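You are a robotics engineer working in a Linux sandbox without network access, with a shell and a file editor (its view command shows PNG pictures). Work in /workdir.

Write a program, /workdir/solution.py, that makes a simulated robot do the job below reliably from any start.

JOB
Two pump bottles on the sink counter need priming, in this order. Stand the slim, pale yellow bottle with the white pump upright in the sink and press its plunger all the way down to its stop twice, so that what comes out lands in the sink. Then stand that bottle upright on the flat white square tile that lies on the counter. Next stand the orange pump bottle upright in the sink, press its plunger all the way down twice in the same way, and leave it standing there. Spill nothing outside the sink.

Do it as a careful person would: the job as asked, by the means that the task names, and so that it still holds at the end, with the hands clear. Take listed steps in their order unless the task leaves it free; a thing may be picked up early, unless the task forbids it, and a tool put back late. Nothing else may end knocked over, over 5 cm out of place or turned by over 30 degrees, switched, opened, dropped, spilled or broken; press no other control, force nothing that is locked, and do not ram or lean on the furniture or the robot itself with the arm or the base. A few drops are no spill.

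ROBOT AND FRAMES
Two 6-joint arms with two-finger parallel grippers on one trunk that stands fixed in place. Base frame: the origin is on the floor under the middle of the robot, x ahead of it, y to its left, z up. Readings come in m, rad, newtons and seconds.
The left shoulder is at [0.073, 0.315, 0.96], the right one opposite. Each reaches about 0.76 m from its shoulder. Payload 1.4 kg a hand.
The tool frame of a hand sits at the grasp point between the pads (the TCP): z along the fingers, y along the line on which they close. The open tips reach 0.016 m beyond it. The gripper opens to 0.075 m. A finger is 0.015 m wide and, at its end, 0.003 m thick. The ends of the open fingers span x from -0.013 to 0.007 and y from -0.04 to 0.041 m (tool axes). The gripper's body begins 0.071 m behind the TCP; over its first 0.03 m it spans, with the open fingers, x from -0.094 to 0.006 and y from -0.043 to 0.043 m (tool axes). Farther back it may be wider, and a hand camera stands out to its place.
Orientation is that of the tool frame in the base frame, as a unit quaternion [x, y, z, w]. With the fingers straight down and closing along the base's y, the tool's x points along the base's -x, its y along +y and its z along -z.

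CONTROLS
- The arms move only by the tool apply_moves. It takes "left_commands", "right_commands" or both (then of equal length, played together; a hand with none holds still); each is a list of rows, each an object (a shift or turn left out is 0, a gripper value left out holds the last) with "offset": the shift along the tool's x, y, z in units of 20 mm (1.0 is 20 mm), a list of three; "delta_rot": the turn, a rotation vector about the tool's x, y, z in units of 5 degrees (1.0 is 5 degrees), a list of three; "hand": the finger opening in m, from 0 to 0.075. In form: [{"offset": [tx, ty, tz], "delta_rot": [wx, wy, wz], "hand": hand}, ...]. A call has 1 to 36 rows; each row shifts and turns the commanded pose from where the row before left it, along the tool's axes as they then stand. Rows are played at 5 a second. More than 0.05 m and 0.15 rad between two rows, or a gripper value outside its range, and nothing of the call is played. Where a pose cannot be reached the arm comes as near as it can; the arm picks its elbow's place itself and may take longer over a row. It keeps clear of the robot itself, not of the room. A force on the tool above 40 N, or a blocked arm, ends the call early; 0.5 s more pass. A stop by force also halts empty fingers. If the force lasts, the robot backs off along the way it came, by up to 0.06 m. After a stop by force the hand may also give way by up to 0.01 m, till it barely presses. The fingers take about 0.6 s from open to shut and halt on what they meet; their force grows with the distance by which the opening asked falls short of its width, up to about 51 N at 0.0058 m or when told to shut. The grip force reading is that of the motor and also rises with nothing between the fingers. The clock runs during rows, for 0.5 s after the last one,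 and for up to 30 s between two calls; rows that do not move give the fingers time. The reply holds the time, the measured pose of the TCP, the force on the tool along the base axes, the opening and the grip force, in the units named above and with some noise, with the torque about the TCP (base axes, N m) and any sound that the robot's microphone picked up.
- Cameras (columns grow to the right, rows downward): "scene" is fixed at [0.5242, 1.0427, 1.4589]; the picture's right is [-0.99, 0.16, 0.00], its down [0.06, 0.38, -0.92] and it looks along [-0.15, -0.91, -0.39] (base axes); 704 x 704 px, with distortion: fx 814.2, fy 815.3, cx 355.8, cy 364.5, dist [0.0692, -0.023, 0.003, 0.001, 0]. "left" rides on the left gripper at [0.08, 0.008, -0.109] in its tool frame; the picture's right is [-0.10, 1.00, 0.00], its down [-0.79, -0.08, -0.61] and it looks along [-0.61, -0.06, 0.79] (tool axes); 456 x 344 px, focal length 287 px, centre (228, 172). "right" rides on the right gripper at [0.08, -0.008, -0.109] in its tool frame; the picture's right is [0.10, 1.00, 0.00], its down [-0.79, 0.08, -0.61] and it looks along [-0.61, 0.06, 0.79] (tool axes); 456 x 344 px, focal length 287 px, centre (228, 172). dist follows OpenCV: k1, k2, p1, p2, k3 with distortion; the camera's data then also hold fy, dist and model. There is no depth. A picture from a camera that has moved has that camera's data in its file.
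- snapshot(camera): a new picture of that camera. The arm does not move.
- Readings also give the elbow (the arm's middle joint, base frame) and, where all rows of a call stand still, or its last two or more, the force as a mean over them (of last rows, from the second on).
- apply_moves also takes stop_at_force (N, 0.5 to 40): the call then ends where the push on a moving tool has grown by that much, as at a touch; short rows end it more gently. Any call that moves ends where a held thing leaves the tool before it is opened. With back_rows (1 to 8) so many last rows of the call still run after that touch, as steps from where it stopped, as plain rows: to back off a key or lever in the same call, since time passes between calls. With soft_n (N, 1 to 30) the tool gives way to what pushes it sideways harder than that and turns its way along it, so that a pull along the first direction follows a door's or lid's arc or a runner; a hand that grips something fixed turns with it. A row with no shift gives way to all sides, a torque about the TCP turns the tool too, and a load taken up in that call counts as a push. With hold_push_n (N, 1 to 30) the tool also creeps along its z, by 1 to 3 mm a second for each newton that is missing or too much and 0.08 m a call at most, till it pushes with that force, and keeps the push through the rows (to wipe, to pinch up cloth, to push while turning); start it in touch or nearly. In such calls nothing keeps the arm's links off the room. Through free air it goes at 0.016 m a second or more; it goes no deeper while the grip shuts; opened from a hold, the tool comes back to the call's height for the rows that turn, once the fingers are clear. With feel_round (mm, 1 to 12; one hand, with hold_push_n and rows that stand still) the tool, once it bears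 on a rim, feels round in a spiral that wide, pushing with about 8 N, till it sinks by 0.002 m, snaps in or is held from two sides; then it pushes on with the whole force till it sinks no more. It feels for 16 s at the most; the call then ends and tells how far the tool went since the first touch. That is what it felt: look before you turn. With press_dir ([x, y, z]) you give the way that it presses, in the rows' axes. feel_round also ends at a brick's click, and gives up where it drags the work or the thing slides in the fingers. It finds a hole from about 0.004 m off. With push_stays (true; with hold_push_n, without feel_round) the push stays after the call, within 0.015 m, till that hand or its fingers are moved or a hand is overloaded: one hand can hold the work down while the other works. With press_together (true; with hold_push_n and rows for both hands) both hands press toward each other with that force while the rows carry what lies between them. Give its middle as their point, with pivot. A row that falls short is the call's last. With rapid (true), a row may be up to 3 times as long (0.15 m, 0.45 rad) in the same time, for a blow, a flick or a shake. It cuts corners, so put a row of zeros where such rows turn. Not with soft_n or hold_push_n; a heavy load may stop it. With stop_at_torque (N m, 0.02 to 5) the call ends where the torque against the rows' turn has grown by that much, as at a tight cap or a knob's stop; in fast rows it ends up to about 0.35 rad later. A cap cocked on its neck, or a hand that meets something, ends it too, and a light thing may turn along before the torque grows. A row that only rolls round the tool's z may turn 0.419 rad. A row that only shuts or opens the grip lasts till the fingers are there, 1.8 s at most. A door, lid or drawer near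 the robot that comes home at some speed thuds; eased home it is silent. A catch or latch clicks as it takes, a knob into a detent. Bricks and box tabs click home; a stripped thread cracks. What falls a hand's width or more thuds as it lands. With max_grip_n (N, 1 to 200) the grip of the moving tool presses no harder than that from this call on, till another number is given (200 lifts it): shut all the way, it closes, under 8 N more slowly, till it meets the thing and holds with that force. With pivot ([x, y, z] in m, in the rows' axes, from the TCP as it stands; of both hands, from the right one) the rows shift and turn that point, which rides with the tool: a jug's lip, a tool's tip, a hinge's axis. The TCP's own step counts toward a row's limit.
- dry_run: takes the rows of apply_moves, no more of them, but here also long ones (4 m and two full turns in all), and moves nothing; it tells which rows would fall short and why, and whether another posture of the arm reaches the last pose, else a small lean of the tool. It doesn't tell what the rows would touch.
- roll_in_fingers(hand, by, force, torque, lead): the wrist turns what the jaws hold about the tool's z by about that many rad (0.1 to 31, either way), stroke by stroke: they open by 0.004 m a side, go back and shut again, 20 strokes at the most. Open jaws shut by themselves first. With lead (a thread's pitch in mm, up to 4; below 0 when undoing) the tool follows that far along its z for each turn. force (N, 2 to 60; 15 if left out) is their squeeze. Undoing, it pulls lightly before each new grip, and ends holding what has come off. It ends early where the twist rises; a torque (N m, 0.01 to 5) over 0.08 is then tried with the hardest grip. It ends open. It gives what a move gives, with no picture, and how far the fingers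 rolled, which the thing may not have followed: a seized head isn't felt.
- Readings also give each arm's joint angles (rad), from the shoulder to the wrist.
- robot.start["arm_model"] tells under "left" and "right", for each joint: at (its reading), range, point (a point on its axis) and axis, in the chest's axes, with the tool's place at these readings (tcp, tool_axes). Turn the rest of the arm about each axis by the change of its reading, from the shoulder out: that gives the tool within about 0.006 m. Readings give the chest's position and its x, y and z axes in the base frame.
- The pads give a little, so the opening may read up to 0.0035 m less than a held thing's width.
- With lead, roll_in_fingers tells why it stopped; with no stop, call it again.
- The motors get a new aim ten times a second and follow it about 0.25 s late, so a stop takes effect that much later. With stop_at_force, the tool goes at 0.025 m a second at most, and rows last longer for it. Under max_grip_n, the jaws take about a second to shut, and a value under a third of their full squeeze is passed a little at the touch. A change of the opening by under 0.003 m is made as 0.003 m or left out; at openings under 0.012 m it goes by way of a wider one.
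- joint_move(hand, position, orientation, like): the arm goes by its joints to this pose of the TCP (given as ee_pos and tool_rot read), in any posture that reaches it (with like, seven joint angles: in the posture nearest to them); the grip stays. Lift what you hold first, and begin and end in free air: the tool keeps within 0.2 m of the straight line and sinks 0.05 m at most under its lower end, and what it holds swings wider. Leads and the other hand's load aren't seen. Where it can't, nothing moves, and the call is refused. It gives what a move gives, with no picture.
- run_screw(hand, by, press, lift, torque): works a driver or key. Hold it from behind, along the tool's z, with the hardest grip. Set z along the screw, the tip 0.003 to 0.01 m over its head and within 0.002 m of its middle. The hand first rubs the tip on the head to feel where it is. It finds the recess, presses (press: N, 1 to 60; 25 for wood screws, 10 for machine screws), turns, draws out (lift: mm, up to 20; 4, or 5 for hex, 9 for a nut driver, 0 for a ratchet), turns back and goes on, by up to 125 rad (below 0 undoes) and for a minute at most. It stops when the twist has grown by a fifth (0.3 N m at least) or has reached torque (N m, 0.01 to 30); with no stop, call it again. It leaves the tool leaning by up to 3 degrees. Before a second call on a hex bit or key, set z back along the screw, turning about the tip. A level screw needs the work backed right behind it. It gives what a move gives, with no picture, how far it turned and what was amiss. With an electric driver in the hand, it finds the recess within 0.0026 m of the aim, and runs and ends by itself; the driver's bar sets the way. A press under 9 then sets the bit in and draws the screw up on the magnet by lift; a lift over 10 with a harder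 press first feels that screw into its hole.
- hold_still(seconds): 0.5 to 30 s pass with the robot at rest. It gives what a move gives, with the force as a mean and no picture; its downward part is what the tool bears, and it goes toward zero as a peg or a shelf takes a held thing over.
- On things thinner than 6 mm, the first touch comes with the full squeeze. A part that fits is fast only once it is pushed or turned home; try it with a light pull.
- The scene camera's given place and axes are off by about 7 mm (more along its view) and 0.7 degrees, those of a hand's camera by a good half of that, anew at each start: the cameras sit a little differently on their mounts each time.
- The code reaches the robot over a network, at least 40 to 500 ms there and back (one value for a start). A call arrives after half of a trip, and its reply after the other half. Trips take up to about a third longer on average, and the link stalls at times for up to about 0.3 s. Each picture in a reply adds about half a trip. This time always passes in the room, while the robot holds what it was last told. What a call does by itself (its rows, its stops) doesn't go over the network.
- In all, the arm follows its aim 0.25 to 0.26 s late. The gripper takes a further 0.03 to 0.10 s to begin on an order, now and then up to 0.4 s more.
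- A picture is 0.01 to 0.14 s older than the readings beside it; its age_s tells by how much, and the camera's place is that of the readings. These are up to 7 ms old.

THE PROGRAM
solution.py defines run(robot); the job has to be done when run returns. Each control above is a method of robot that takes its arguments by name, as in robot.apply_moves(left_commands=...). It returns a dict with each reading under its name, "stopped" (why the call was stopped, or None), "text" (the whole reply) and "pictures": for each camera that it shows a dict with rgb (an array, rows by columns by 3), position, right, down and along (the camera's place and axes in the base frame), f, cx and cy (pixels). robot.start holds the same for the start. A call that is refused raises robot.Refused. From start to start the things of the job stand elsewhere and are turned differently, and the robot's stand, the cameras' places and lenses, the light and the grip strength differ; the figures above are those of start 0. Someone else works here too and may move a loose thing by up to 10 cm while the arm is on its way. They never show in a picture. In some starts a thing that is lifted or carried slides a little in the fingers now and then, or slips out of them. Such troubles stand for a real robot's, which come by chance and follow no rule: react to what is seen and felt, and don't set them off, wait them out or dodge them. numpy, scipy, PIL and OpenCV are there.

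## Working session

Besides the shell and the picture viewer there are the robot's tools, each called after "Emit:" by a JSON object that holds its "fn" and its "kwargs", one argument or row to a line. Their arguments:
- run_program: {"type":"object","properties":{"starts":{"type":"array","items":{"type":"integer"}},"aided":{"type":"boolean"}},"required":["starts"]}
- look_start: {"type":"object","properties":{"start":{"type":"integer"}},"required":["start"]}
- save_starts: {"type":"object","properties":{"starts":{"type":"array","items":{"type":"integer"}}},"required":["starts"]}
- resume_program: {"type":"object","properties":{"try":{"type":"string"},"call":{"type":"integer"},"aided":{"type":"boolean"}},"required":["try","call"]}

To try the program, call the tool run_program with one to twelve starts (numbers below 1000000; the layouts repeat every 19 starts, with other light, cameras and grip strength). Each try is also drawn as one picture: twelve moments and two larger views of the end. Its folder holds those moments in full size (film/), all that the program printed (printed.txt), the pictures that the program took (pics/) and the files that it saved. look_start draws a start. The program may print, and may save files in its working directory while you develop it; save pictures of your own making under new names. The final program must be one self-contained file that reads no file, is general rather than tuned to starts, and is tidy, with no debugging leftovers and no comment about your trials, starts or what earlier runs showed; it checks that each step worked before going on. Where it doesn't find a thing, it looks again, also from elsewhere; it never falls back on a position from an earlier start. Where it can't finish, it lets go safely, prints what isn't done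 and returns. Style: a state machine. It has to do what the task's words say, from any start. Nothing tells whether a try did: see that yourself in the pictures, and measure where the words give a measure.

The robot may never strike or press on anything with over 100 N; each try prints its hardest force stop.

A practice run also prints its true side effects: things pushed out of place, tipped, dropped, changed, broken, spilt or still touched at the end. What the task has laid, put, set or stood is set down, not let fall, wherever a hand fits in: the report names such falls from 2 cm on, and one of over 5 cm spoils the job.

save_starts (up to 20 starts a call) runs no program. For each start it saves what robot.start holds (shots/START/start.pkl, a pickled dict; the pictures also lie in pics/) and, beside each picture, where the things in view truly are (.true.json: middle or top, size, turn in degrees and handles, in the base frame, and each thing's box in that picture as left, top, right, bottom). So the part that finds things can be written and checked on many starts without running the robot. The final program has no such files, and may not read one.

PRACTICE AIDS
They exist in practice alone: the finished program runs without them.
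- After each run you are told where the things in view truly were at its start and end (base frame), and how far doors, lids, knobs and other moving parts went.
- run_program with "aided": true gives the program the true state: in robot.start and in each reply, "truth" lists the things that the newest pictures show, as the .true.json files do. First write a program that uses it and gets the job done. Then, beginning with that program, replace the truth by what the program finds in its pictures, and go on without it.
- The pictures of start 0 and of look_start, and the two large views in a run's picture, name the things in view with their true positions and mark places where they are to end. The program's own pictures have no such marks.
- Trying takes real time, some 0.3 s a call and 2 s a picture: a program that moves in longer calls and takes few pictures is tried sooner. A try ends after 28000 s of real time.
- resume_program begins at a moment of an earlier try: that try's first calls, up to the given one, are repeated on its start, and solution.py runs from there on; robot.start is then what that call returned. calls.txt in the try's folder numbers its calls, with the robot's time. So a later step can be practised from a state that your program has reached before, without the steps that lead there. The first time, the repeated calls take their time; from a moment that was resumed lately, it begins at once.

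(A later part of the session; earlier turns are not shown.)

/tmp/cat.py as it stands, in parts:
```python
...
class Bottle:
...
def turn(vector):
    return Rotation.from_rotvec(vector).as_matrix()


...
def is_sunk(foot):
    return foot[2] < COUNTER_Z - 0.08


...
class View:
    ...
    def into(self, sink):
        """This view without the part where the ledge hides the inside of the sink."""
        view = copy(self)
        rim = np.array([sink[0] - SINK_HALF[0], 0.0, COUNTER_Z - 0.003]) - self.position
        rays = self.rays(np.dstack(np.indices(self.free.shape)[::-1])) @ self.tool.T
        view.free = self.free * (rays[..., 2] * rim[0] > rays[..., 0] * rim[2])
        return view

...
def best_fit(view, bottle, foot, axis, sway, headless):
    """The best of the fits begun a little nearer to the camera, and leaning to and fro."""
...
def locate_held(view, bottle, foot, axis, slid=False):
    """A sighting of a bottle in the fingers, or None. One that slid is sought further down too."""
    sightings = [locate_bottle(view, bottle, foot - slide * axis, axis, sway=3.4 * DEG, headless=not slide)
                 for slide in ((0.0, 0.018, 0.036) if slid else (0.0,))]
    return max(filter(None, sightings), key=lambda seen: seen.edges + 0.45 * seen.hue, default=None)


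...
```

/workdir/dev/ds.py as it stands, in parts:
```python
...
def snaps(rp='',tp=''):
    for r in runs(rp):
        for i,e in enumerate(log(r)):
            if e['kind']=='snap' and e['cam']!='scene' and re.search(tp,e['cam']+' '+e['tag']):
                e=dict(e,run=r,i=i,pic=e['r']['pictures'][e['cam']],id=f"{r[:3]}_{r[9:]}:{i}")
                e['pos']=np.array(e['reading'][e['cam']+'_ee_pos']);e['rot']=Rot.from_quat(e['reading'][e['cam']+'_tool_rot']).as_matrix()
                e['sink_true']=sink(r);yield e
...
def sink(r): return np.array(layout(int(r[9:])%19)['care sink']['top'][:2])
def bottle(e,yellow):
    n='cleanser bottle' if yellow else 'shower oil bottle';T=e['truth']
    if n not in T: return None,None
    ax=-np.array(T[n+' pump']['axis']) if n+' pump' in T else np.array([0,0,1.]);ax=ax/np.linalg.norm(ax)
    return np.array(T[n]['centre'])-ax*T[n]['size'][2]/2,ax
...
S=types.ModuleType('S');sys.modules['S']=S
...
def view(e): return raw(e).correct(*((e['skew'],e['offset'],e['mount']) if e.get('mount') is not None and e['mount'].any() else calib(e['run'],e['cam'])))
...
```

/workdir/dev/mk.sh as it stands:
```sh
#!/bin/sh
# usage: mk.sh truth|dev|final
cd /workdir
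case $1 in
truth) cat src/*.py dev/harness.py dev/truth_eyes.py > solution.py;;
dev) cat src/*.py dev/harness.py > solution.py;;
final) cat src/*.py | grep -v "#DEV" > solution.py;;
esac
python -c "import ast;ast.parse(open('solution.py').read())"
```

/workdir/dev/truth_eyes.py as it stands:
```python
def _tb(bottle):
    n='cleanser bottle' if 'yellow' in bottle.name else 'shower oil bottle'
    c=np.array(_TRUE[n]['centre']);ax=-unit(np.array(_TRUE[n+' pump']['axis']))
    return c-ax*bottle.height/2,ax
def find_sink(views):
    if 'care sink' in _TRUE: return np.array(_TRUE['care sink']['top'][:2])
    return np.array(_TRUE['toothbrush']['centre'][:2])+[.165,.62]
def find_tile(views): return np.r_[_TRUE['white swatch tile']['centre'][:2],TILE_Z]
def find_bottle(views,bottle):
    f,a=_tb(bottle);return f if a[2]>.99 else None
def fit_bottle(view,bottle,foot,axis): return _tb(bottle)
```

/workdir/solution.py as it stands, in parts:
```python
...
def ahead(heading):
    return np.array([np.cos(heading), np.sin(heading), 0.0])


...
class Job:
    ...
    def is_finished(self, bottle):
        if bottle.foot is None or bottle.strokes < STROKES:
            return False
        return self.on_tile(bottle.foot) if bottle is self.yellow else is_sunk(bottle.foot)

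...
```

```bash
cd /workdir/dev && python audit.py 015; cd ..; python dev/lg.py 015_start89 'pick|recover' 0 60 | cut -c1-200; python dev/lg.py 015_start1000 'set_down|look' 112 140 | cut -c1-200
```

```text
1000 [13.0, 13.0] out2.2 lean1 [13.0, 13.0] out0.5 lean0 tile[-16  -4] w29,27,31 rel2,1,3 cpu34
1003 [13.0, 13.0] out1.7 lean0 [13.0, 13.0] out0.0 lean0 tile[ 5 10] w27,29,27 rel1,0,3 cpu31
1006 [13.0, 13.0] out2.5 lean0 [13.0, 13.0] out0.0 lean0 tile[-6  5] w29,27,27 rel1,1,2 cpu30
1009 [13.0, 13.0] out2.6 lean0 [13.0, 13.0] out0.0 lean0 tile[-12  -1] w28,29,27,27 rel2,1,0,2 cpu36
1012 [13.0, 13.0] out0.0 lean0 [13.0, 13.0] out0.5 lean0 tile[-2  5] w27,27,28 rel2,1,1 cpu31
76 [13.0, 13.0] out1.2 lean0 [13.0, 13.0] out1.1 lean0 tile[2 4] w27,27,29,32 rel1,1,2,2 cpu34
89 [13.0, 13.0] out1.9 lean0 [13.0, 13.0] out0.0 lean0 tile[-1  3] w27,27,29,27 rel2,7,1,2 cpu38
91 [13.0, 13.0] out0.5 lean0 [13.0, 13.0] out0.0 lean0 tile[1 9] w27,30,27 rel1,1,3 cpu30
25 41.8 l pick/move p[645 310 1063] e[-1 -1 5] r[-0.2 -0.7 0.0] L0.0 w75.0 | foot[646 312 880] ax[-0 -0] col-tcp[1 2 -16] pump-0.0
26 43.0 l pick/settle p[644 311 1061] e[-1 -1 3] r[0.2 -0.3 0.2] L0.0 w75.0 | foot[646 312 880] ax[-0 -0] col-tcp[2 1 -15] pump-0.0
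27 44.2 l pick/settle p[644 311 1058] e[-1 -0 0] r[0.2 0.2 0.1] L0.0 w75.0 | foot[646 312 880] ax[-0 -0] col-tcp[2 1 -12] pump-0.0
29 46.7 l pick/grip p[645 311 1058] e[-1 -1 0] r[-0.1 0.1 -0.0] L0.0 w27.0 | foot[643 320 880] ax[1 -3] col-tcp[0 1 -11] pump-0.0
30 48.3 l pick/move p[636 309 1097] e[2 -1 4] r[0.0 -1.0 0.2] L1.7 w22.1 | foot[636 318 880] ax[1 -2] col-tcp[1 4 -50] pump-0.0
32 52.5 l er/put_down/stand/move p[639 310 1106] e[-8 -1 -1] r[-0.1 -2.2 0.5] L1.7 w22.1 | foot[636 314 888] ax[1 -1] col-tcp[1 2 -50] pump-0.0
33 53.8 l /put_down/stand/settle p[640 310 1105] e[-7 -1 -2] r[-0.1 -1.8 0.2] L1.7 w22.1 | foot[636 312 888] ax[1 -0] col-tcp[-1 2 -51] pump-0.0
34 55.0 l /put_down/stand/settle p[641 310 1106] e[-7 -1 -0] r[-0.2 -2.0 0.1] L1.7 w22.1 | foot[636 312 888] ax[1 -0] col-tcp[-1 2 -51] pump-0.0
35 56.2 l /put_down/stand/settle p[641 310 1106] e[-6 -1 -0] r[-0.1 -1.8 0.2] L1.7 w22.1 | foot[636 312 888] ax[1 -0] col-tcp[-2 2 -51] pump-0.0
36 57.4 l /put_down/stand/settle p[642 310 1103] e[-6 -1 -4] r[-0.2 -1.3 0.1] L1.7 w22.1 | foot[634 312 884] ax[2 -0] col-tcp[-2 2 -51] pump-0.0
37 59.3 l er/put_down/stand/move p[646 310 1098] e[-5 -0 3] r[-0.1 -1.3 0.1] L0.0 w22.1 | foot[638 312 880] ax[2 -0] col-tcp[-2 2 -50] pump-0.0
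38 60.1 l er/put_down/stand/move p[647 310 1096] e[-4 -0 1] r[-0.2 -1.1 0.1] L-0.7 w22.1 | foot[638 312 880] ax[2 -0] col-tcp[-3 2 -49] pump1.8
39 60.9 l er/put_down/stand/move p[645 310 1098] e[-6 -0 2] r[-0.0 -1.1 0.2] L0.0 w22.1 | foot[637 312 880] ax[2 -0] col-tcp[-3 2 -50] pump-0.0
40 64.2 l own/stand/release/grip p[646 311 1091] e[-4 -0 -5] r[0.1 -0.5 0.1] L0.0 w75.0 | foot[637 313 880] ax[-0 -0] col-tcp[-9 2 -44] pump-0.0
54 84.8 l pick/move p[635 310 1063] e[-1 0 6] r[0.1 -0.8 0.4] L0.0 w75.0 | foot[637 313 880] ax[-0 -0] col-tcp[2 3 -17] pump-0.0
55 86.1 l pick/settle p[636 310 1059] e[-0 0 2] r[0.1 -0.3 0.1] L0.0 w75.0 | foot[637 313 880] ax[-0 -0] col-tcp[1 3 -13] pump-0.0
56 87.5 l pick/settle p[635 310 1054] e[-1 0 -3] r[-0.2 0.4 -0.1] L0.0 w75.0 | foot[637 313 880] ax[-0 -0] col-tcp[2 3 -8] pump-0.0
57 88.7 l pick/settle p[635 310 1059] e[-1 0 1] r[-0.2 0.1 0.0] L0.0 w75.0 | foot[637 313 880] ax[-0 -0] col-tcp[2 3 -12] pump-0.0
59 91.0 l pick/grip p[633 310 1057] e[-3 -0 -1] r[0.1 0.7 -0.1] L0.0 w26.6 | foot[631 315 880] ax[1 -1] col-tcp[-0 3 -9] pump0.0
60 92.8 l pick/move p[628 309 1085] e[3 1 -8] r[0.2 0.9 0.0] L1.7 w26.6 | foot[639 315 906] ax[-3 -1] col-tcp[1 4 -11] pump0.0
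118 174.7 r set_down/stand/move p[547 -351 1065] e[-1 -1 -1] r[-0.3 0.6 0.0] L1.7 w26.7 | foot[541 -353 908] ax[-0 -0] col-tcp[-6 -2 10] pump-0.0
119 176.5 r set_down/stand/move p[546 -351 1046] e[-5 -1 -9] r[-0.1 2.0 -0.1] L0.0 w26.7 | foot[535 -353 890] ax[2 -0] col-tcp[-6 -2 11] pump-0.0
120 177.9 r set_down/stand/move p[547 -351 1044] e[-4 -1 1] r[-0.0 1.1 -0.1] L-0.7 w26.7 | foot[539 -353 888] ax[1 -0] col-tcp[-6 -2 11] pump-0.0
121 178.7 r set_down/stand/move p[548 -351 1044] e[-3 -1 -0] r[-0.1 0.6 -0.1] L0.0 w26.7 | foot[541 -353 888] ax[1 -0] col-tcp[-5 -2 11] pump-0.0
122 181.9 r own/stand/release/grip p[548 -351 1044] e[-3 -1 -0] r[-0.1 0.7 -0.1] L0.0 w74.7 | foot[541 -352 888] ax[-0 -1] col-tcp[-7 -3 11] pump-0.0
123 183.3 r set_down/move p[534 -350 1068] e[1 -0 -7] r[0.0 0.6 -0.0] L0.0 w74.7 | foot[541 -352 888] ax[-0 -1] col-tcp[7 -4 -12] pump-0.0
125 186.9 r k/withdraw/retire/move p[263 -321 1091] e[4 1 1] r[0.1 -0.7 0.1] L0.0 w74.7 | foot[541 -352 888] ax[-0 -1] col-tcp[278 -33 -36] pump-0.0
126 187.8 r /look_toward/park/move p[259 -321 1098] e[0 1 -2] r[0.0 -0.2 0.0] L0.0 w74.7 | foot[541 -352 888] ax[-0 -1] col-tcp[282 -33 -43] pump-0.0
128 189.4 r /look_toward/park/move p[257 -266 1098] e[0 -1 -2] r[-0.2 0.1 -0.4] L0.0 w74.7 | foot[541 -352 888] ax[-0 -1] col-tcp[284 -87 -43] pump-0.0
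```

View /workdir/runs/015_start1000/film.png

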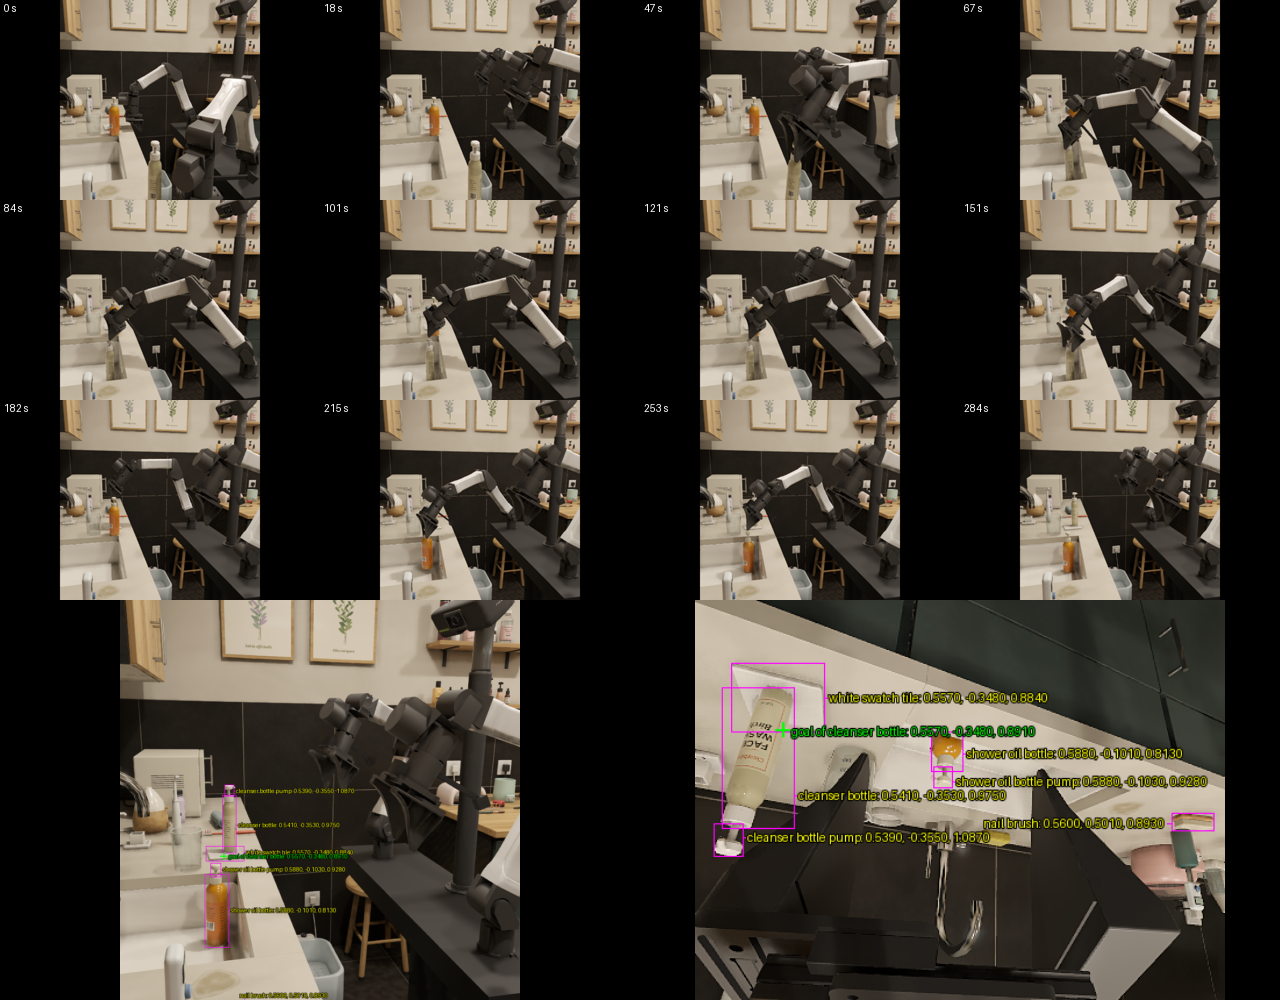

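```bash
cd /workdir && cat > dev/fool.py <<'E'
_ft=Job.find_things;_done=set()
def _fooled(s,views):
    _ft(s,views);g=np.random.default_rng(int(abs(s.sink[1])*1e6)+len(_done)+int(s.left.mount[0]*1e6)%1000)
    d=g.uniform(.03,.1)*ahead(g.uniform(0,2*np.pi))
    k='y' if not s.yellow.strokes else 'o' if s.is_finished(s.yellow) else 't'
    if k in _done: return
    _done.add(k);print('FOOL',k,(d[:2]*1000).round())
    if k=='t': s.tile=s.tile+d
    else: b=s.yellow if k=='y' else s.orange;b.foot=b.foot+d
Job.find_things=_fooled
E
dev/mk.sh dev && cat dev/fool.py >> solution.py
```

```text
(no output)
```

Emit:
{"fn": "run_program", "kwargs": {
  "starts": [1008,1010,1011,1013,1014],
  "aided": true
}}

```text
start 1008: the program ran to its end; ended at 312 s after 238 calls; force stops 0; side effects: none; picture: runs/016_start1008/film.png
truly, at the start (base frame, m): cleanser bottle middle [0.491, 0.2, 0.966], turned -15.0 degrees; cleanser bottle pump middle [0.491, 0.198, 1.079], slid to -0.0 (shut 0.0, open 0.013); white swatch tile middle [0.456, -0.373, 0.884], turned 102.0 degrees; shower oil bottle middle [0.42, -0.17, 0.969], turned -89.0 degrees; shower oil bottle pump middle [0.418, -0.17, 1.084], slid to -0.0 (shut 0.0, open 0.013); nail brush middle [0.494, 0.35, 0.893], turned -75.0 degrees; thermometer stand middle [0.574, 0.43, 0.925], turned -90.0 degrees; measuring beaker middle [0.594, -0.39, 0.935], turned -90.0 degrees; soap drawer middle [0.558, 0.435, 0.747], slid to 0.0 (shut 0.0, open 0.366); bath thermometer key middle [0.562, 0.43, 1.027], slid to -0.0 (shut 0.0, open 0.003); bath thermometer middle [0.574, 0.43, 0.98], turned -90.0 degrees; dental drawer middle [0.558, -0.56, 0.747], slid to 0.0 (shut 0.0, open 0.366); toothbrush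 middle [0.48, -0.68, 0.889], turned 0.0 degrees; wax pot middle [0.52, 0.67, 0.925], turned -90.0 degrees
truly, at the end (base frame, m): cleanser bottle middle [0.457, -0.377, 0.974], turned -77.0 degrees; cleanser bottle pump middle [0.455, -0.377, 1.087], slid to -0.0 (shut 0.0, open 0.013); white swatch tile middle [0.456, -0.373, 0.884], turned 102.0 degrees; shower oil bottle middle [0.538, -0.19, 0.813], turned -93.0 degrees; shower oil bottle pump middle [0.536, -0.19, 0.928], slid to -0.0 (shut 0.0, open 0.013); nail brush middle [0.494, 0.35, 0.893], turned -75.0 degrees; bath thermometer key middle [0.562, 0.43, 1.027], slid to -0.0 (shut 0.0, open 0.003); bath thermometer middle [0.574, 0.43, 0.98], turned -90.0 degrees; thermometer stand middle [0.574, 0.43, 0.925], turned -90.0 degrees; measuring beaker middle [0.594, -0.39, 0.935], turned -90.0 degrees
truly, parts that move: cleanser bottle pump slides from 0 (shut) to 13 (open) mm: -0 at the start, -0 to 13 on the way, -0 at the end; shower oil bottle pump slides from 0 (shut) to 13 (open) mm: -0 at the start, -0 to 13 on the way, -0 at the end; soap drawer slides from 0 (shut) to 366 (open) mm: 0 at the start, 0 to 0 on the way, 0 at the end; bath thermometer key slides from 0 (shut) to 3 (open) mm: -0 at the start, -0 to -0 on the way, -0 at the end; dental drawer slides from 0 (shut) to 366 (open) mm: 0 at the start, 0 to 0 on the way, 0 at the end; sensor soap dispenser switch turns from 0 (shut) to 56 (open) degrees: -0 at the start, -0 to -0 on the way, -0 at the end; swan neck tap heat knob turns from 0 (shut) to 90 (open) degrees: 0 at the start, 0 to 0 on the way, 0 at the end; swan neck tap lever turns from 0 (shut) to 60 (open) degrees: 0 at the start, 0 to 0 on the way, 0 at the end
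FOOL y [ 19. -79.]
APPROACH: the pale yellow bottle does not stand where it was
10:6 17:14 10:8 15:13 FOOL t [12. 78.]
FOOL o [49. -7.]
APPROACH: the orange bottle does not stand where it was
10:7 17:14 10:7 17:13

start 1010: the program ran to its end; ended at 340 s after 211 calls; force stops 0; side effects: none; picture: runs/016_start1010/film.png
truly, at the start (base frame, m): cleanser bottle middle [0.422, 0.201, 0.966], turned -40.0 degrees; cleanser bottle pump middle [0.421, 0.2, 1.079], slid to -0.0 (shut 0.0, open 0.013); white swatch tile middle [0.497, -0.415, 0.884], turned -115.0 degrees; shower oil bottle middle [0.477, -0.285, 0.969], turned -17.0 degrees; shower oil bottle pump middle [0.476, -0.287, 1.084], slid to -0.0 (shut 0.0, open 0.013); nail brush middle [0.51, 0.462, 0.893], turned -75.0 degrees; measuring beaker middle [0.61, -0.278, 0.935], turned -90.0 degrees; soap drawer middle [0.558, 0.485, 0.747], slid to 0.0 (shut 0.0, open 0.366); thermometer stand middle [0.59, 0.542, 0.925], turned -90.0 degrees; bath thermometer middle [0.59, 0.542, 0.98], turned -90.0 degrees; dental drawer middle [0.558, -0.51, 0.747], slid to 0.0 (shut 0.0, open 0.366)
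truly, at the end (base frame, m): cleanser bottle middle [0.488, -0.419, 0.974], turned -115.0 degrees; cleanser bottle pump middle [0.487, -0.418, 1.087], slid to -0.0 (shut 0.0, open 0.013); white swatch tile middle [0.497, -0.415, 0.884], turned -115.0 degrees; shower oil bottle middle [0.535, -0.144, 0.813], turned 35.0 degrees; shower oil bottle pump middle [0.536, -0.146, 0.928], slid to -0.0 (shut 0.0, open 0.013); nail brush middle [0.51, 0.462, 0.893], turned -75.0 degrees; measuring beaker middle [0.61, -0.278, 0.935], turned -90.0 degrees; bath thermometer middle [0.59, 0.542, 0.98], turned -90.0 degrees
truly, parts that move: cleanser bottle pump slides from 0 (shut) to 13 (open) mm: -0 at the start, -0 to 13 on the way, -0 at the end; shower oil bottle pump slides from 0 (shut) to 13 (open) mm: -0 at the start, -0 to 13 on the way, -0 at the end; soap drawer slides from 0 (shut) to 366 (open) mm: 0 at the start, 0 to 0 on the way, 0 at the end; dental drawer slides from 0 (shut) to 366 (open) mm: 0 at the start, 0 to 0 on the way, 0 at the end; bath thermometer key slides from 0 (shut) to 3 (open) mm: -0 at the start, -0 to -0 on the way, -0 at the end; white electric toothbrush key slides from 0 (shut) to 2 (open) mm: -0 at the start, -0 to -0 on the way, -0 at the end; sensor soap dispenser switch turns from 0 (shut) to 56 (open) degrees: -0 at the start, -0 to -0 on the way, -0 at the end; swan neck tap heat knob turns from 0 (shut) to 90 (open) degrees: 0 at the start, 0 to 0 on the way, 0 at the end
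FOOL y [-32.  62.]
APPROACH: the pale yellow bottle does not stand where it was
10:6 17:12 10:7 17:13 FOOL t [-12. -44.]
FOOL o [ 16. -36.]
10:6 17:12 10:6 17:12

start 1011: the program ran to its end; ended at 319 s after 225 calls; force stops 0; side effects: none; picture: runs/016_start1011/film.png
truly, at the start (base frame, m): cleanser bottle middle [0.428, 0.225, 0.966], turned -141.0 degrees; cleanser bottle pump middle [0.427, 0.226, 1.079], slid to -0.0 (shut 0.0, open 0.013); white swatch tile middle [0.45, -0.443, 0.884], turned 162.0 degrees; shower oil bottle middle [0.427, -0.269, 0.969], turned -139.0 degrees; shower oil bottle pump middle [0.426, -0.267, 1.084], slid to -0.0 (shut 0.0, open 0.013); nail brush middle [0.51, 0.434, 0.893], turned -75.0 degrees; toothbrush middle [0.48, -0.63, 0.889], turned 0.0 degrees; dental drawer middle [0.558, -0.51, 0.747], slid to 0.0 (shut 0.0, open 0.366); measuring beaker middle [0.61, -0.306, 0.935], turned -90.0 degrees; soap drawer middle [0.558, 0.485, 0.747], slid to 0.0 (shut 0.0, open 0.366); thermometer stand middle [0.59, 0.514, 0.925], turned -90.0 degrees; bath thermometer key middle [0.578, 0.514, 1.027], slid to -0.0 (shut 0.0, open 0.003); bath thermometer middle [0.59, 0.514, 0.98], turned -90.0 degrees; white electric toothbrush middle [0.65, -0.54, 0.994], turned -90.0 degrees
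truly, at the end (base frame, m): cleanser bottle middle [0.455, -0.441, 0.974], turned 146.0 degrees; cleanser bottle pump middle [0.456, -0.439, 1.087], slid to -0.0 (shut 0.0, open 0.013); white swatch tile middle [0.45, -0.443, 0.884], turned 163.0 degrees; shower oil bottle middle [0.553, -0.135, 0.813], turned -114.0 degrees; shower oil bottle pump middle [0.551, -0.134, 0.928], slid to -0.0 (shut 0.0, open 0.013); nail brush middle [0.51, 0.434, 0.893], turned -75.0 degrees; bath thermometer key middle [0.578, 0.514, 1.027], slid to -0.0 (shut 0.0, open 0.003); measuring beaker middle [0.61, -0.306, 0.935], turned -90.0 degrees; bath thermometer middle [0.59, 0.514, 0.98], turned -90.0 degrees; thermometer stand middle [0.59, 0.514, 0.925], turned -90.0 degrees
truly, parts that move: cleanser bottle pump slides from 0 (shut) to 13 (open) mm: -0 at the start, -0 to 13 on the way, -0 at the end; shower oil bottle pump slides from 0 (shut) to 13 (open) mm: -0 at the start, -0 to 13 on the way, -0 at the end; dental drawer slides from 0 (shut) to 366 (open) mm: 0 at the start, 0 to 0 on the way, 0 at the end; soap drawer slides from 0 (shut) to 366 (open) mm: 0 at the start, 0 to 0 on the way, 0 at the end; bath thermometer key slides from 0 (shut) to 3 (open) mm: -0 at the start, -0 to -0 on the way, -0 at the end; white electric toothbrush key slides from 0 (shut) to 2 (open) mm: -0 at the start, -0 to -0 on the way, -0 at the end; sensor soap dispenser switch turns from 0 (shut) to 56 (open) degrees: -0 at the start, -0 to -0 on the way, -0 at the end; swan neck tap heat knob turns from 0 (shut) to 90 (open) degrees: 0 at the start, 0 to 0 on the way, 0 at the end
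FOOL y [ 97. -25.]
APPROACH: the pale yellow bottle does not stand where it was
10:6 17:13 10:6 17:13 FOOL t [-64. -67.]
FOOL o [-52.  27.]
APPROACH: the orange bottle does not stand where it was
10:8 15:12 10:7 16:13

start 1013: the program ran to its end; ended at 388 s after 226 calls; force stops 0; side effects: none; picture: runs/016_start1013/film.png
truly, at the start (base frame, m): cleanser bottle middle [0.506, 0.357, 0.966], turned 18.0 degrees; cleanser bottle pump middle [0.507, 0.355, 1.079], slid to -0.0 (shut 0.0, open 0.013); white swatch tile middle [0.456, -0.313, 0.884], turned -163.0 degrees; shower oil bottle middle [0.452, -0.132, 0.969], turned 128.0 degrees; shower oil bottle pump middle [0.454, -0.131, 1.084], slid to -0.0 (shut 0.0, open 0.013); soap drawer middle [0.558, 0.485, 0.747], slid to 0.0 (shut 0.0, open 0.366); bath thermometer middle [0.59, 0.528, 0.98], turned -90.0 degrees; measuring beaker middle [0.61, -0.292, 0.935], turned -90.0 degrees; dental drawer middle [0.558, -0.51, 0.747], slid to 0.0 (shut 0.0, open 0.366); toothbrush middle [0.48, -0.63, 0.889], turned 0.0 degrees; white electric toothbrush middle [0.65, -0.54, 0.994], turned -90.0 degrees
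truly, at the end (base frame, m): cleanser bottle middle [0.451, -0.314, 0.974], turned -47.0 degrees; cleanser bottle pump middle [0.45, -0.316, 1.087], slid to -0.0 (shut 0.0, open 0.013); white swatch tile middle [0.456, -0.313, 0.884], turned -163.0 degrees; shower oil bottle middle [0.542, -0.146, 0.813], turned 123.0 degrees; shower oil bottle pump middle [0.544, -0.145, 0.928], slid to -0.0 (shut 0.0, open 0.013); nail brush middle [0.51, 0.448, 0.893], turned -75.0 degrees; measuring beaker middle [0.61, -0.292, 0.935], turned -90.0 degrees; bath thermometer middle [0.59, 0.528, 0.98], turned -90.0 degrees; thermometer stand middle [0.59, 0.528, 0.925], turned -90.0 degrees
truly, parts that move: cleanser bottle pump slides from 0 (shut) to 13 (open) mm: -0 at the start, -0 to 13 on the way, -0 at the end; shower oil bottle pump slides from 0 (shut) to 13 (open) mm: -0 at the start, -0 to 13 on the way, -0 at the end; soap drawer slides from 0 (shut) to 366 (open) mm: 0 at the start, 0 to 0 on the way, 0 at the end; dental drawer slides from 0 (shut) to 366 (open) mm: 0 at the start, 0 to 0 on the way, 0 at the end; bath thermometer key slides from 0 (shut) to 3 (open) mm: -0 at the start, -0 to -0 on the way, -0 at the end; sensor soap dispenser switch turns from 0 (shut) to 56 (open) degrees: -0 at the start, -0 to -0 on the way, -0 at the end; wax warmer heat dial turns from 0 (shut) to 180 (open) degrees: 0 at the start, 0 to 0 on the way, 0 at the end; wax warmer lid turns from 0 (shut) to 100 (open) degrees: -0 at the start, -0 to -0 on the way, -0 at the end
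FOOL y [30. -2.]
10:7 17:13 10:7 17:12 FOOL t [-29.  35.]
FOOL o [29. 53.]
APPROACH: the orange bottle does not stand where it was
10:7 17:12 10:7 17:14

start 1014: the program ran to its end; ended at 303 s after 222 calls; force stops 0; side effects: none; picture: runs/016_start1014/film.png
truly, at the start (base frame, m): cleanser bottle middle [0.55, 0.295, 0.966], turned 4.0 degrees; care sink top [0.645, -0.06, 0.724], turned -90.0 degrees; cleanser bottle pump middle [0.55, 0.293, 1.079], slid to -0.0 (shut 0.0, open 0.013); white swatch tile middle [0.489, -0.459, 0.884], turned -8.0 degrees; shower oil bottle middle [0.443, -0.277, 0.969], turned 67.0 degrees; shower oil bottle pump middle [0.445, -0.278, 1.084], slid to -0.0 (shut 0.0, open 0.013); soap drawer middle [0.558, 0.435, 0.747], slid to 0.0 (shut 0.0, open 0.366); measuring beaker middle [0.61, -0.33, 0.935], turned -90.0 degrees; thermometer stand middle [0.59, 0.49, 0.925], turned -90.0 degrees; dental drawer middle [0.558, -0.56, 0.747], slid to 0.0 (shut 0.0, open 0.366); toothbrush middle [0.48, -0.68, 0.889], turned 0.0 degrees; bath thermometer middle [0.59, 0.49, 0.98], turned -90.0 degrees; white electric toothbrush middle [0.65, -0.59, 0.994], turned -90.0 degrees
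truly, at the end (base frame, m): cleanser bottle middle [0.479, -0.454, 0.974], turned -76.0 degrees; care sink top [0.645, -0.06, 0.724], turned -90.0 degrees; cleanser bottle pump middle [0.477, -0.454, 1.087], slid to -0.0 (shut 0.0, open 0.013); white swatch tile middle [0.489, -0.459, 0.884], turned -8.0 degrees; shower oil bottle middle [0.54, -0.188, 0.813], turned 75.0 degrees; shower oil bottle pump middle [0.542, -0.189, 0.928], slid to -0.0 (shut 0.0, open 0.013); nail brush middle [0.51, 0.41, 0.893], turned -75.0 degrees; bath thermometer middle [0.59, 0.49, 0.98], turned -90.0 degrees; measuring beaker middle [0.61, -0.33, 0.935], turned -90.0 degrees
truly, parts that move: cleanser bottle pump slides from 0 (shut) to 13 (open) mm: -0 at the start, -0 to 13 on the way, -0 at the end; shower oil bottle pump slides from 0 (shut) to 13 (open) mm: -0 at the start, -0 to 13 on the way, -0 at the end; soap drawer slides from 0 (shut) to 366 (open) mm: 0 at the start, 0 to 0 on the way, 0 at the end; dental drawer slides from 0 (shut) to 366 (open) mm: 0 at the start, 0 to 0 on the way, 0 at the end; bath thermometer key slides from 0 (shut) to 3 (open) mm: -0 at the start, -0 to -0 on the way, -0 at the end; sensor soap dispenser switch turns from 0 (shut) to 56 (open) degrees: -0 at the start, -0 to -0 on the way, -0 at the end; wax warmer lid turns from 0 (shut) to 100 (open) degrees: -0 at the start, -0 to -0 on the way, -0 at the end; swan neck tap heat knob turns from 0 (shut) to 90 (open) degrees: 0 at the start, 0 to 0 on the way, 0 at the end
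FOOL y [ -1. -64.]
APPROACH: the pale yellow bottle does not stand where it was
10:7 17:13 10:8 15:11 17:13 FOOL t [33. 43.]
FOOL o [ 62. -56.]
APPROACH: the orange bottle does not stand where it was
10:6 17:12 10:6 17:12 18:12
```

```bash
cd /workdir; python dev/lg.py 015_start89 '' 60 76 | cut -c1-200; python dev/th.py 015_start89 check_hold 7; cd dev; python audit.py 016
```

```text
60 92.8 l pick/move p[628 309 1085] e[3 1 -8] r[0.2 0.9 0.0] L1.7 w26.6 | foot[639 315 906] ax[-3 -1] col-tcp[1 4 -11] pump0.0
62 97.7 l carry/move p[576 -3 1095] e[-4 1 6] r[-0.0 -0.3 -0.0] L1.7 w26.6 | foot[602 -4 917] ax[-7 3] col-tcp[5 9 -13] pump0.0
64 101.1 l set_down/move p[600 -14 924] e[-0 1 -11] r[-0.2 0.9 -0.0] L1.7 w26.6 | foot[598 -0 743] ax[1 -2] col-tcp[2 9 -13] pump-0.0
66 103.3 l set_down/stand/move p[601 -16 910] e[-1 0 -6] r[-0.3 0.2 0.2] L1.7 w26.4 | foot[598 0 728] ax[2 -2] col-tcp[2 10 -14] pump-0.0
67 104.5 l set_down/stand/settle p[601 -16 911] e[-2 -0 -4] r[0.0 0.3 0.2] L1.7 w26.4 | foot[597 -1 729] ax[2 -2] col-tcp[2 9 -15] pump-0.0
68 105.8 l set_down/stand/settle p[602 -16 919] e[-0 -0 3] r[-0.0 -0.1 -0.0] L1.7 w26.4 | foot[599 -2 737] ax[2 -2] col-tcp[2 9 -15] pump-0.0
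69 107.0 l set_down/stand/settle p[602 -16 919] e[0 -0 3] r[-0.0 -0.1 -0.0] L1.7 w26.4 | foot[599 -2 737] ax[2 -2] col-tcp[2 9 -14] pump-0.0
70 108.2 l set_down/stand/settle p[602 -16 915] e[-0 0 -1] r[-0.1 0.1 0.1] L1.7 w26.4 | foot[599 -1 733] ax[2 -2] col-tcp[2 9 -15] pump-0.0
71 110.1 l set_down/stand/move p[601 -16 906] e[-4 2 3] r[0.0 0.6 0.0] L0.0 w26.4 | foot[587 6 726] ax[5 -4] col-tcp[1 10 -15] pump-0.0
72 110.9 l set_down/stand/move p[601 -16 906] e[-4 2 2] r[0.1 0.6 -0.0] L-0.7 w26.4 | foot[587 6 726] ax[5 -4] col-tcp[1 10 -15] pump-0.0
73 111.8 l set_down/stand/move p[602 -16 906] e[-3 3 0] r[0.0 0.7 -0.0] L0.0 w26.4 | foot[586 6 726] ax[6 -4] col-tcp[1 10 -15] pump-0.0
74 115.1 l own/stand/release/grip p[605 -17 909] e[-0 1 3] r[0.1 -0.2 -0.0] L0.0 w75.0 | foot[586 7 724] ax[1 -0] col-tcp[-17 24 -17] pump-0.0
75 116.7 l set_down/move p[593 -11 931] e[1 -2 -8] r[0.1 0.1 0.1] L0.0 w75.0 | foot[587 7 724] ax[-0 -0] col-tcp[-6 18 -41] pump-0.0
015_89:31 l pick/check_hold      ok e0.59 h-0.01 n98 top[ 19.1  -5.7  36.4] ax[ -2.4   1.3] was[ -5.5   1.6]
015_89:63 l carry/check_hold     ok e0.71 h1.00 n90 top[ -3.2  -9.9   3.2] ax[  2.2   1.0] was[ -0.1   0.8]
015_89:153 r carry/check_hold     ok e0.68 h0.85 n96 top[  0.7  -0.6  -4.7] ax[  2.0   0.2] was[  0.1   0.1]
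015_89:61 l pick/check_hold      ok e0.74 h0.90 n91 top[ -3.4  -4.4   2.5] ax[  2.9  -0.2] was[  0.4   0.6]
015_89:149 r pick/check_hold      ok e0.70 h0.85 n98 top[  3.3  -0.3   1.5] ax[  1.0  -0.4] was[  0.7   5.0]
015_89:180 r carry/check_hold     ok e0.75 h0.94 n93 top[  2.7  -0.4   2.4] ax[  1.6  -0.3] was[ -0.6  -0.7]
015_89:65 l set_down/check_hold  ok e0.76 h0.93 n87 top[ -2.6  -8.9   1.8] ax[ -0.0   1.0] was[ -2.5   1.3]
9 top [  1.7  -0.9   2.4] [  6.4   3.7  11.3] ax [  1.0  -0.2   0.0] [  1.5   0.7   0.1]
1008 [13.0, 13.0] out2.2 lean0 [13.0, 13.0] out0.0 lean0 tile[ 1 -4] w30,27,27 rel2,1,2 cpu42
1010 [13.0, 13.0] out0.0 lean0 [13.0, 13.0] out2.0 lean0 tile[-9 -4] w28,27,31 rel2,1,3 cpu38
1011 [13.0, 13.0] out2.5 lean0 [13.0, 13.0] out0.1 lean0 tile[5 2] w27,29,27 rel1,1,1 cpu39
1013 [13.0, 13.0] out2.5 lean0 [13.0, 13.0] out0.0 lean0 tile[-5 -1] w30,26,27 rel1,2,2 cpu37
1014 [13.0, 13.0] out2.9 lean0 [13.0, 13.0] out0.0 lean0 tile[-10   5] w30,27,27 rel1,2,2 cpu41
```

View /workdir/v/a.png

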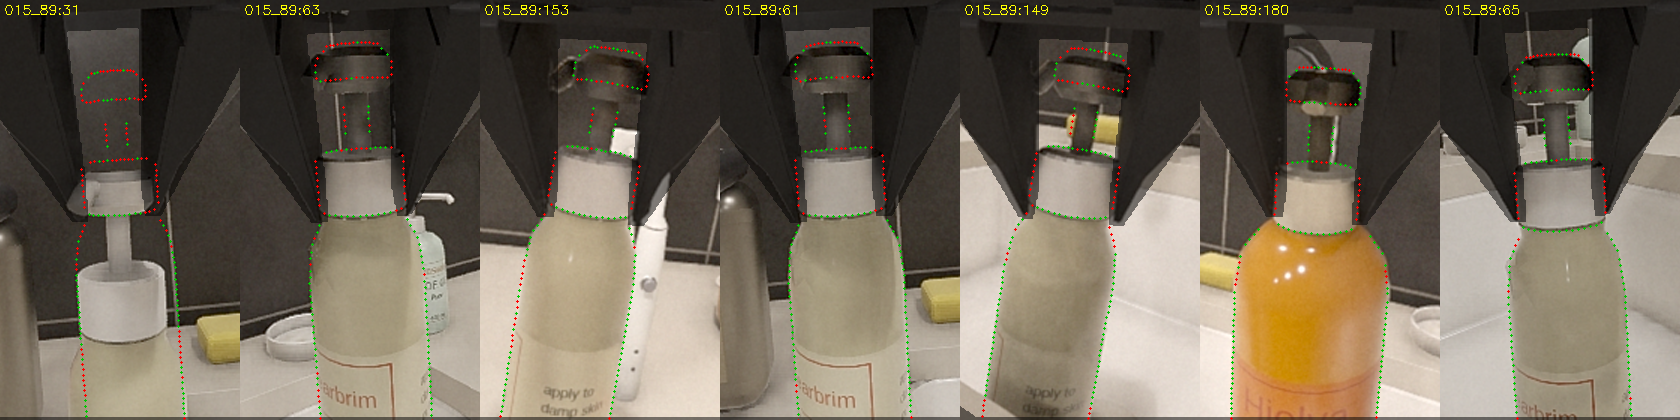

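```bash
cd /workdir/dev && cat > nod.py <<'E'
import os;os.environ['OMP_NUM_THREADS']=os.environ['OPENBLAS_NUM_THREADS']='1'
from ds import *
import multiprocessing as mp
cv2.setNumThreads(1)
B={True:S.Bottle("y", 0.0185, 0.173, 1.7, S.pale_yellow),False:S.Bottle("o", 0.026, 0.178, 3.3, S.orange)}
if not os.path.exists('/tmp/held.pkl'):
    D=[]
    for e in snaps('011|014|015|016','check_hold'):
        y='yellow' in e['bottle'];f,ax=bottle(e,y);w=e['reading'][e['cam']+'_gripper_width']
        if w>.025: D.append(dict({k:e[k] for k in('id','run','pic','pos','rot','cam','skew','offset','mount','sink','hold','tag')},y=y,reading={e['cam']+'_gripper_width':w},f=f,ax=ax))
    pickle.dump(D,open('/tmp/held.pkl','wb'))
D=pickle.load(open('/tmp/held.pkl','rb'))
shape0=S.body_shape
def one(i):
    e=D[i];v=view(e);b=B[e['y']];F0,A0=v.tcp+v.tool@e['hold'][0],v.tool@e['hold'][1]
    if S.is_sunk(F0): v=v.into(e['sink'])
    S.body_shape=shape0;s=S.locate_held(v,b,F0,A0,False);y=v.tool[:,1];out=[e['y'],np.cross(e['ax'],A0)@y,np.cross(e['ax'],s.axis)@y]
    top=s.foot+b.height*s.axis
    for extra in(.0003,.0006):
        def sh(b):
            w,r=shape0(b);w[-1]=(*w[-1][:3],w[-1][3]+extra);return w,r
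        S.body_shape=sh
        for d in(-6,0,6):
            a=S.turn((d*S.DEG-out[2])*y)@s.axis
            out.append(np.cross(e['ax'],S.best_fit(v,b,top-b.height*a,a,3.4*S.DEG,True)[1])@y)
    return out
if __name__=='__main__':
    R=np.array(mp.Pool(2).map(one,range(0,len(D),2)));R[:,1:]/=S.DEG;np.set_printoptions(precision=1,suppress=True,linewidth=200)
    print(len(R),'cols: prior, now, +.3mm(start -6,0,6), +.6mm(start -6,0,6)')
    for y in(1,0): print(np.percentile(R[R[:,0]==y,1:],[0,10,50,90,100],axis=0))
E
time timeout 570 python nod.py
```

```text
132 cols: prior, now, +.3mm(start -6,0,6), +.6mm(start -6,0,6)
[[-3.5 -3.3 -4.8 -3.5  0.1 -5.5 -3.7 -0.1]
 [-1.1 -0.5 -2.3 -1.3  0.6 -2.4 -2.1  0.5]
 [-0.2  0.9 -1.   0.6  1.6 -1.2  0.3  1.6]
 [ 0.4  2.7 -0.   2.5  2.7  0.   2.2  2.7]
 [ 3.   4.7  0.9  4.9  6.5  0.7  4.8  6.4]]
[[-5.5 -5.7 -6.6 -4.6  1.1 -6.2 -4.7  0.9]
 [-2.1  0.6 -1.8  0.5  1.5 -1.8  0.5  1.4]
 [-1.   1.7 -0.1  1.3  1.8 -0.1  1.1  1.8]
 [ 0.1  2.2  0.5  2.5  2.3  0.4  2.4  2.2]
 [ 3.1  2.6  0.9  3.2 10.1  0.8  3.1 10.1]]
real	2m30.330s
user	4m28.815s
sys	0m11.920s
```

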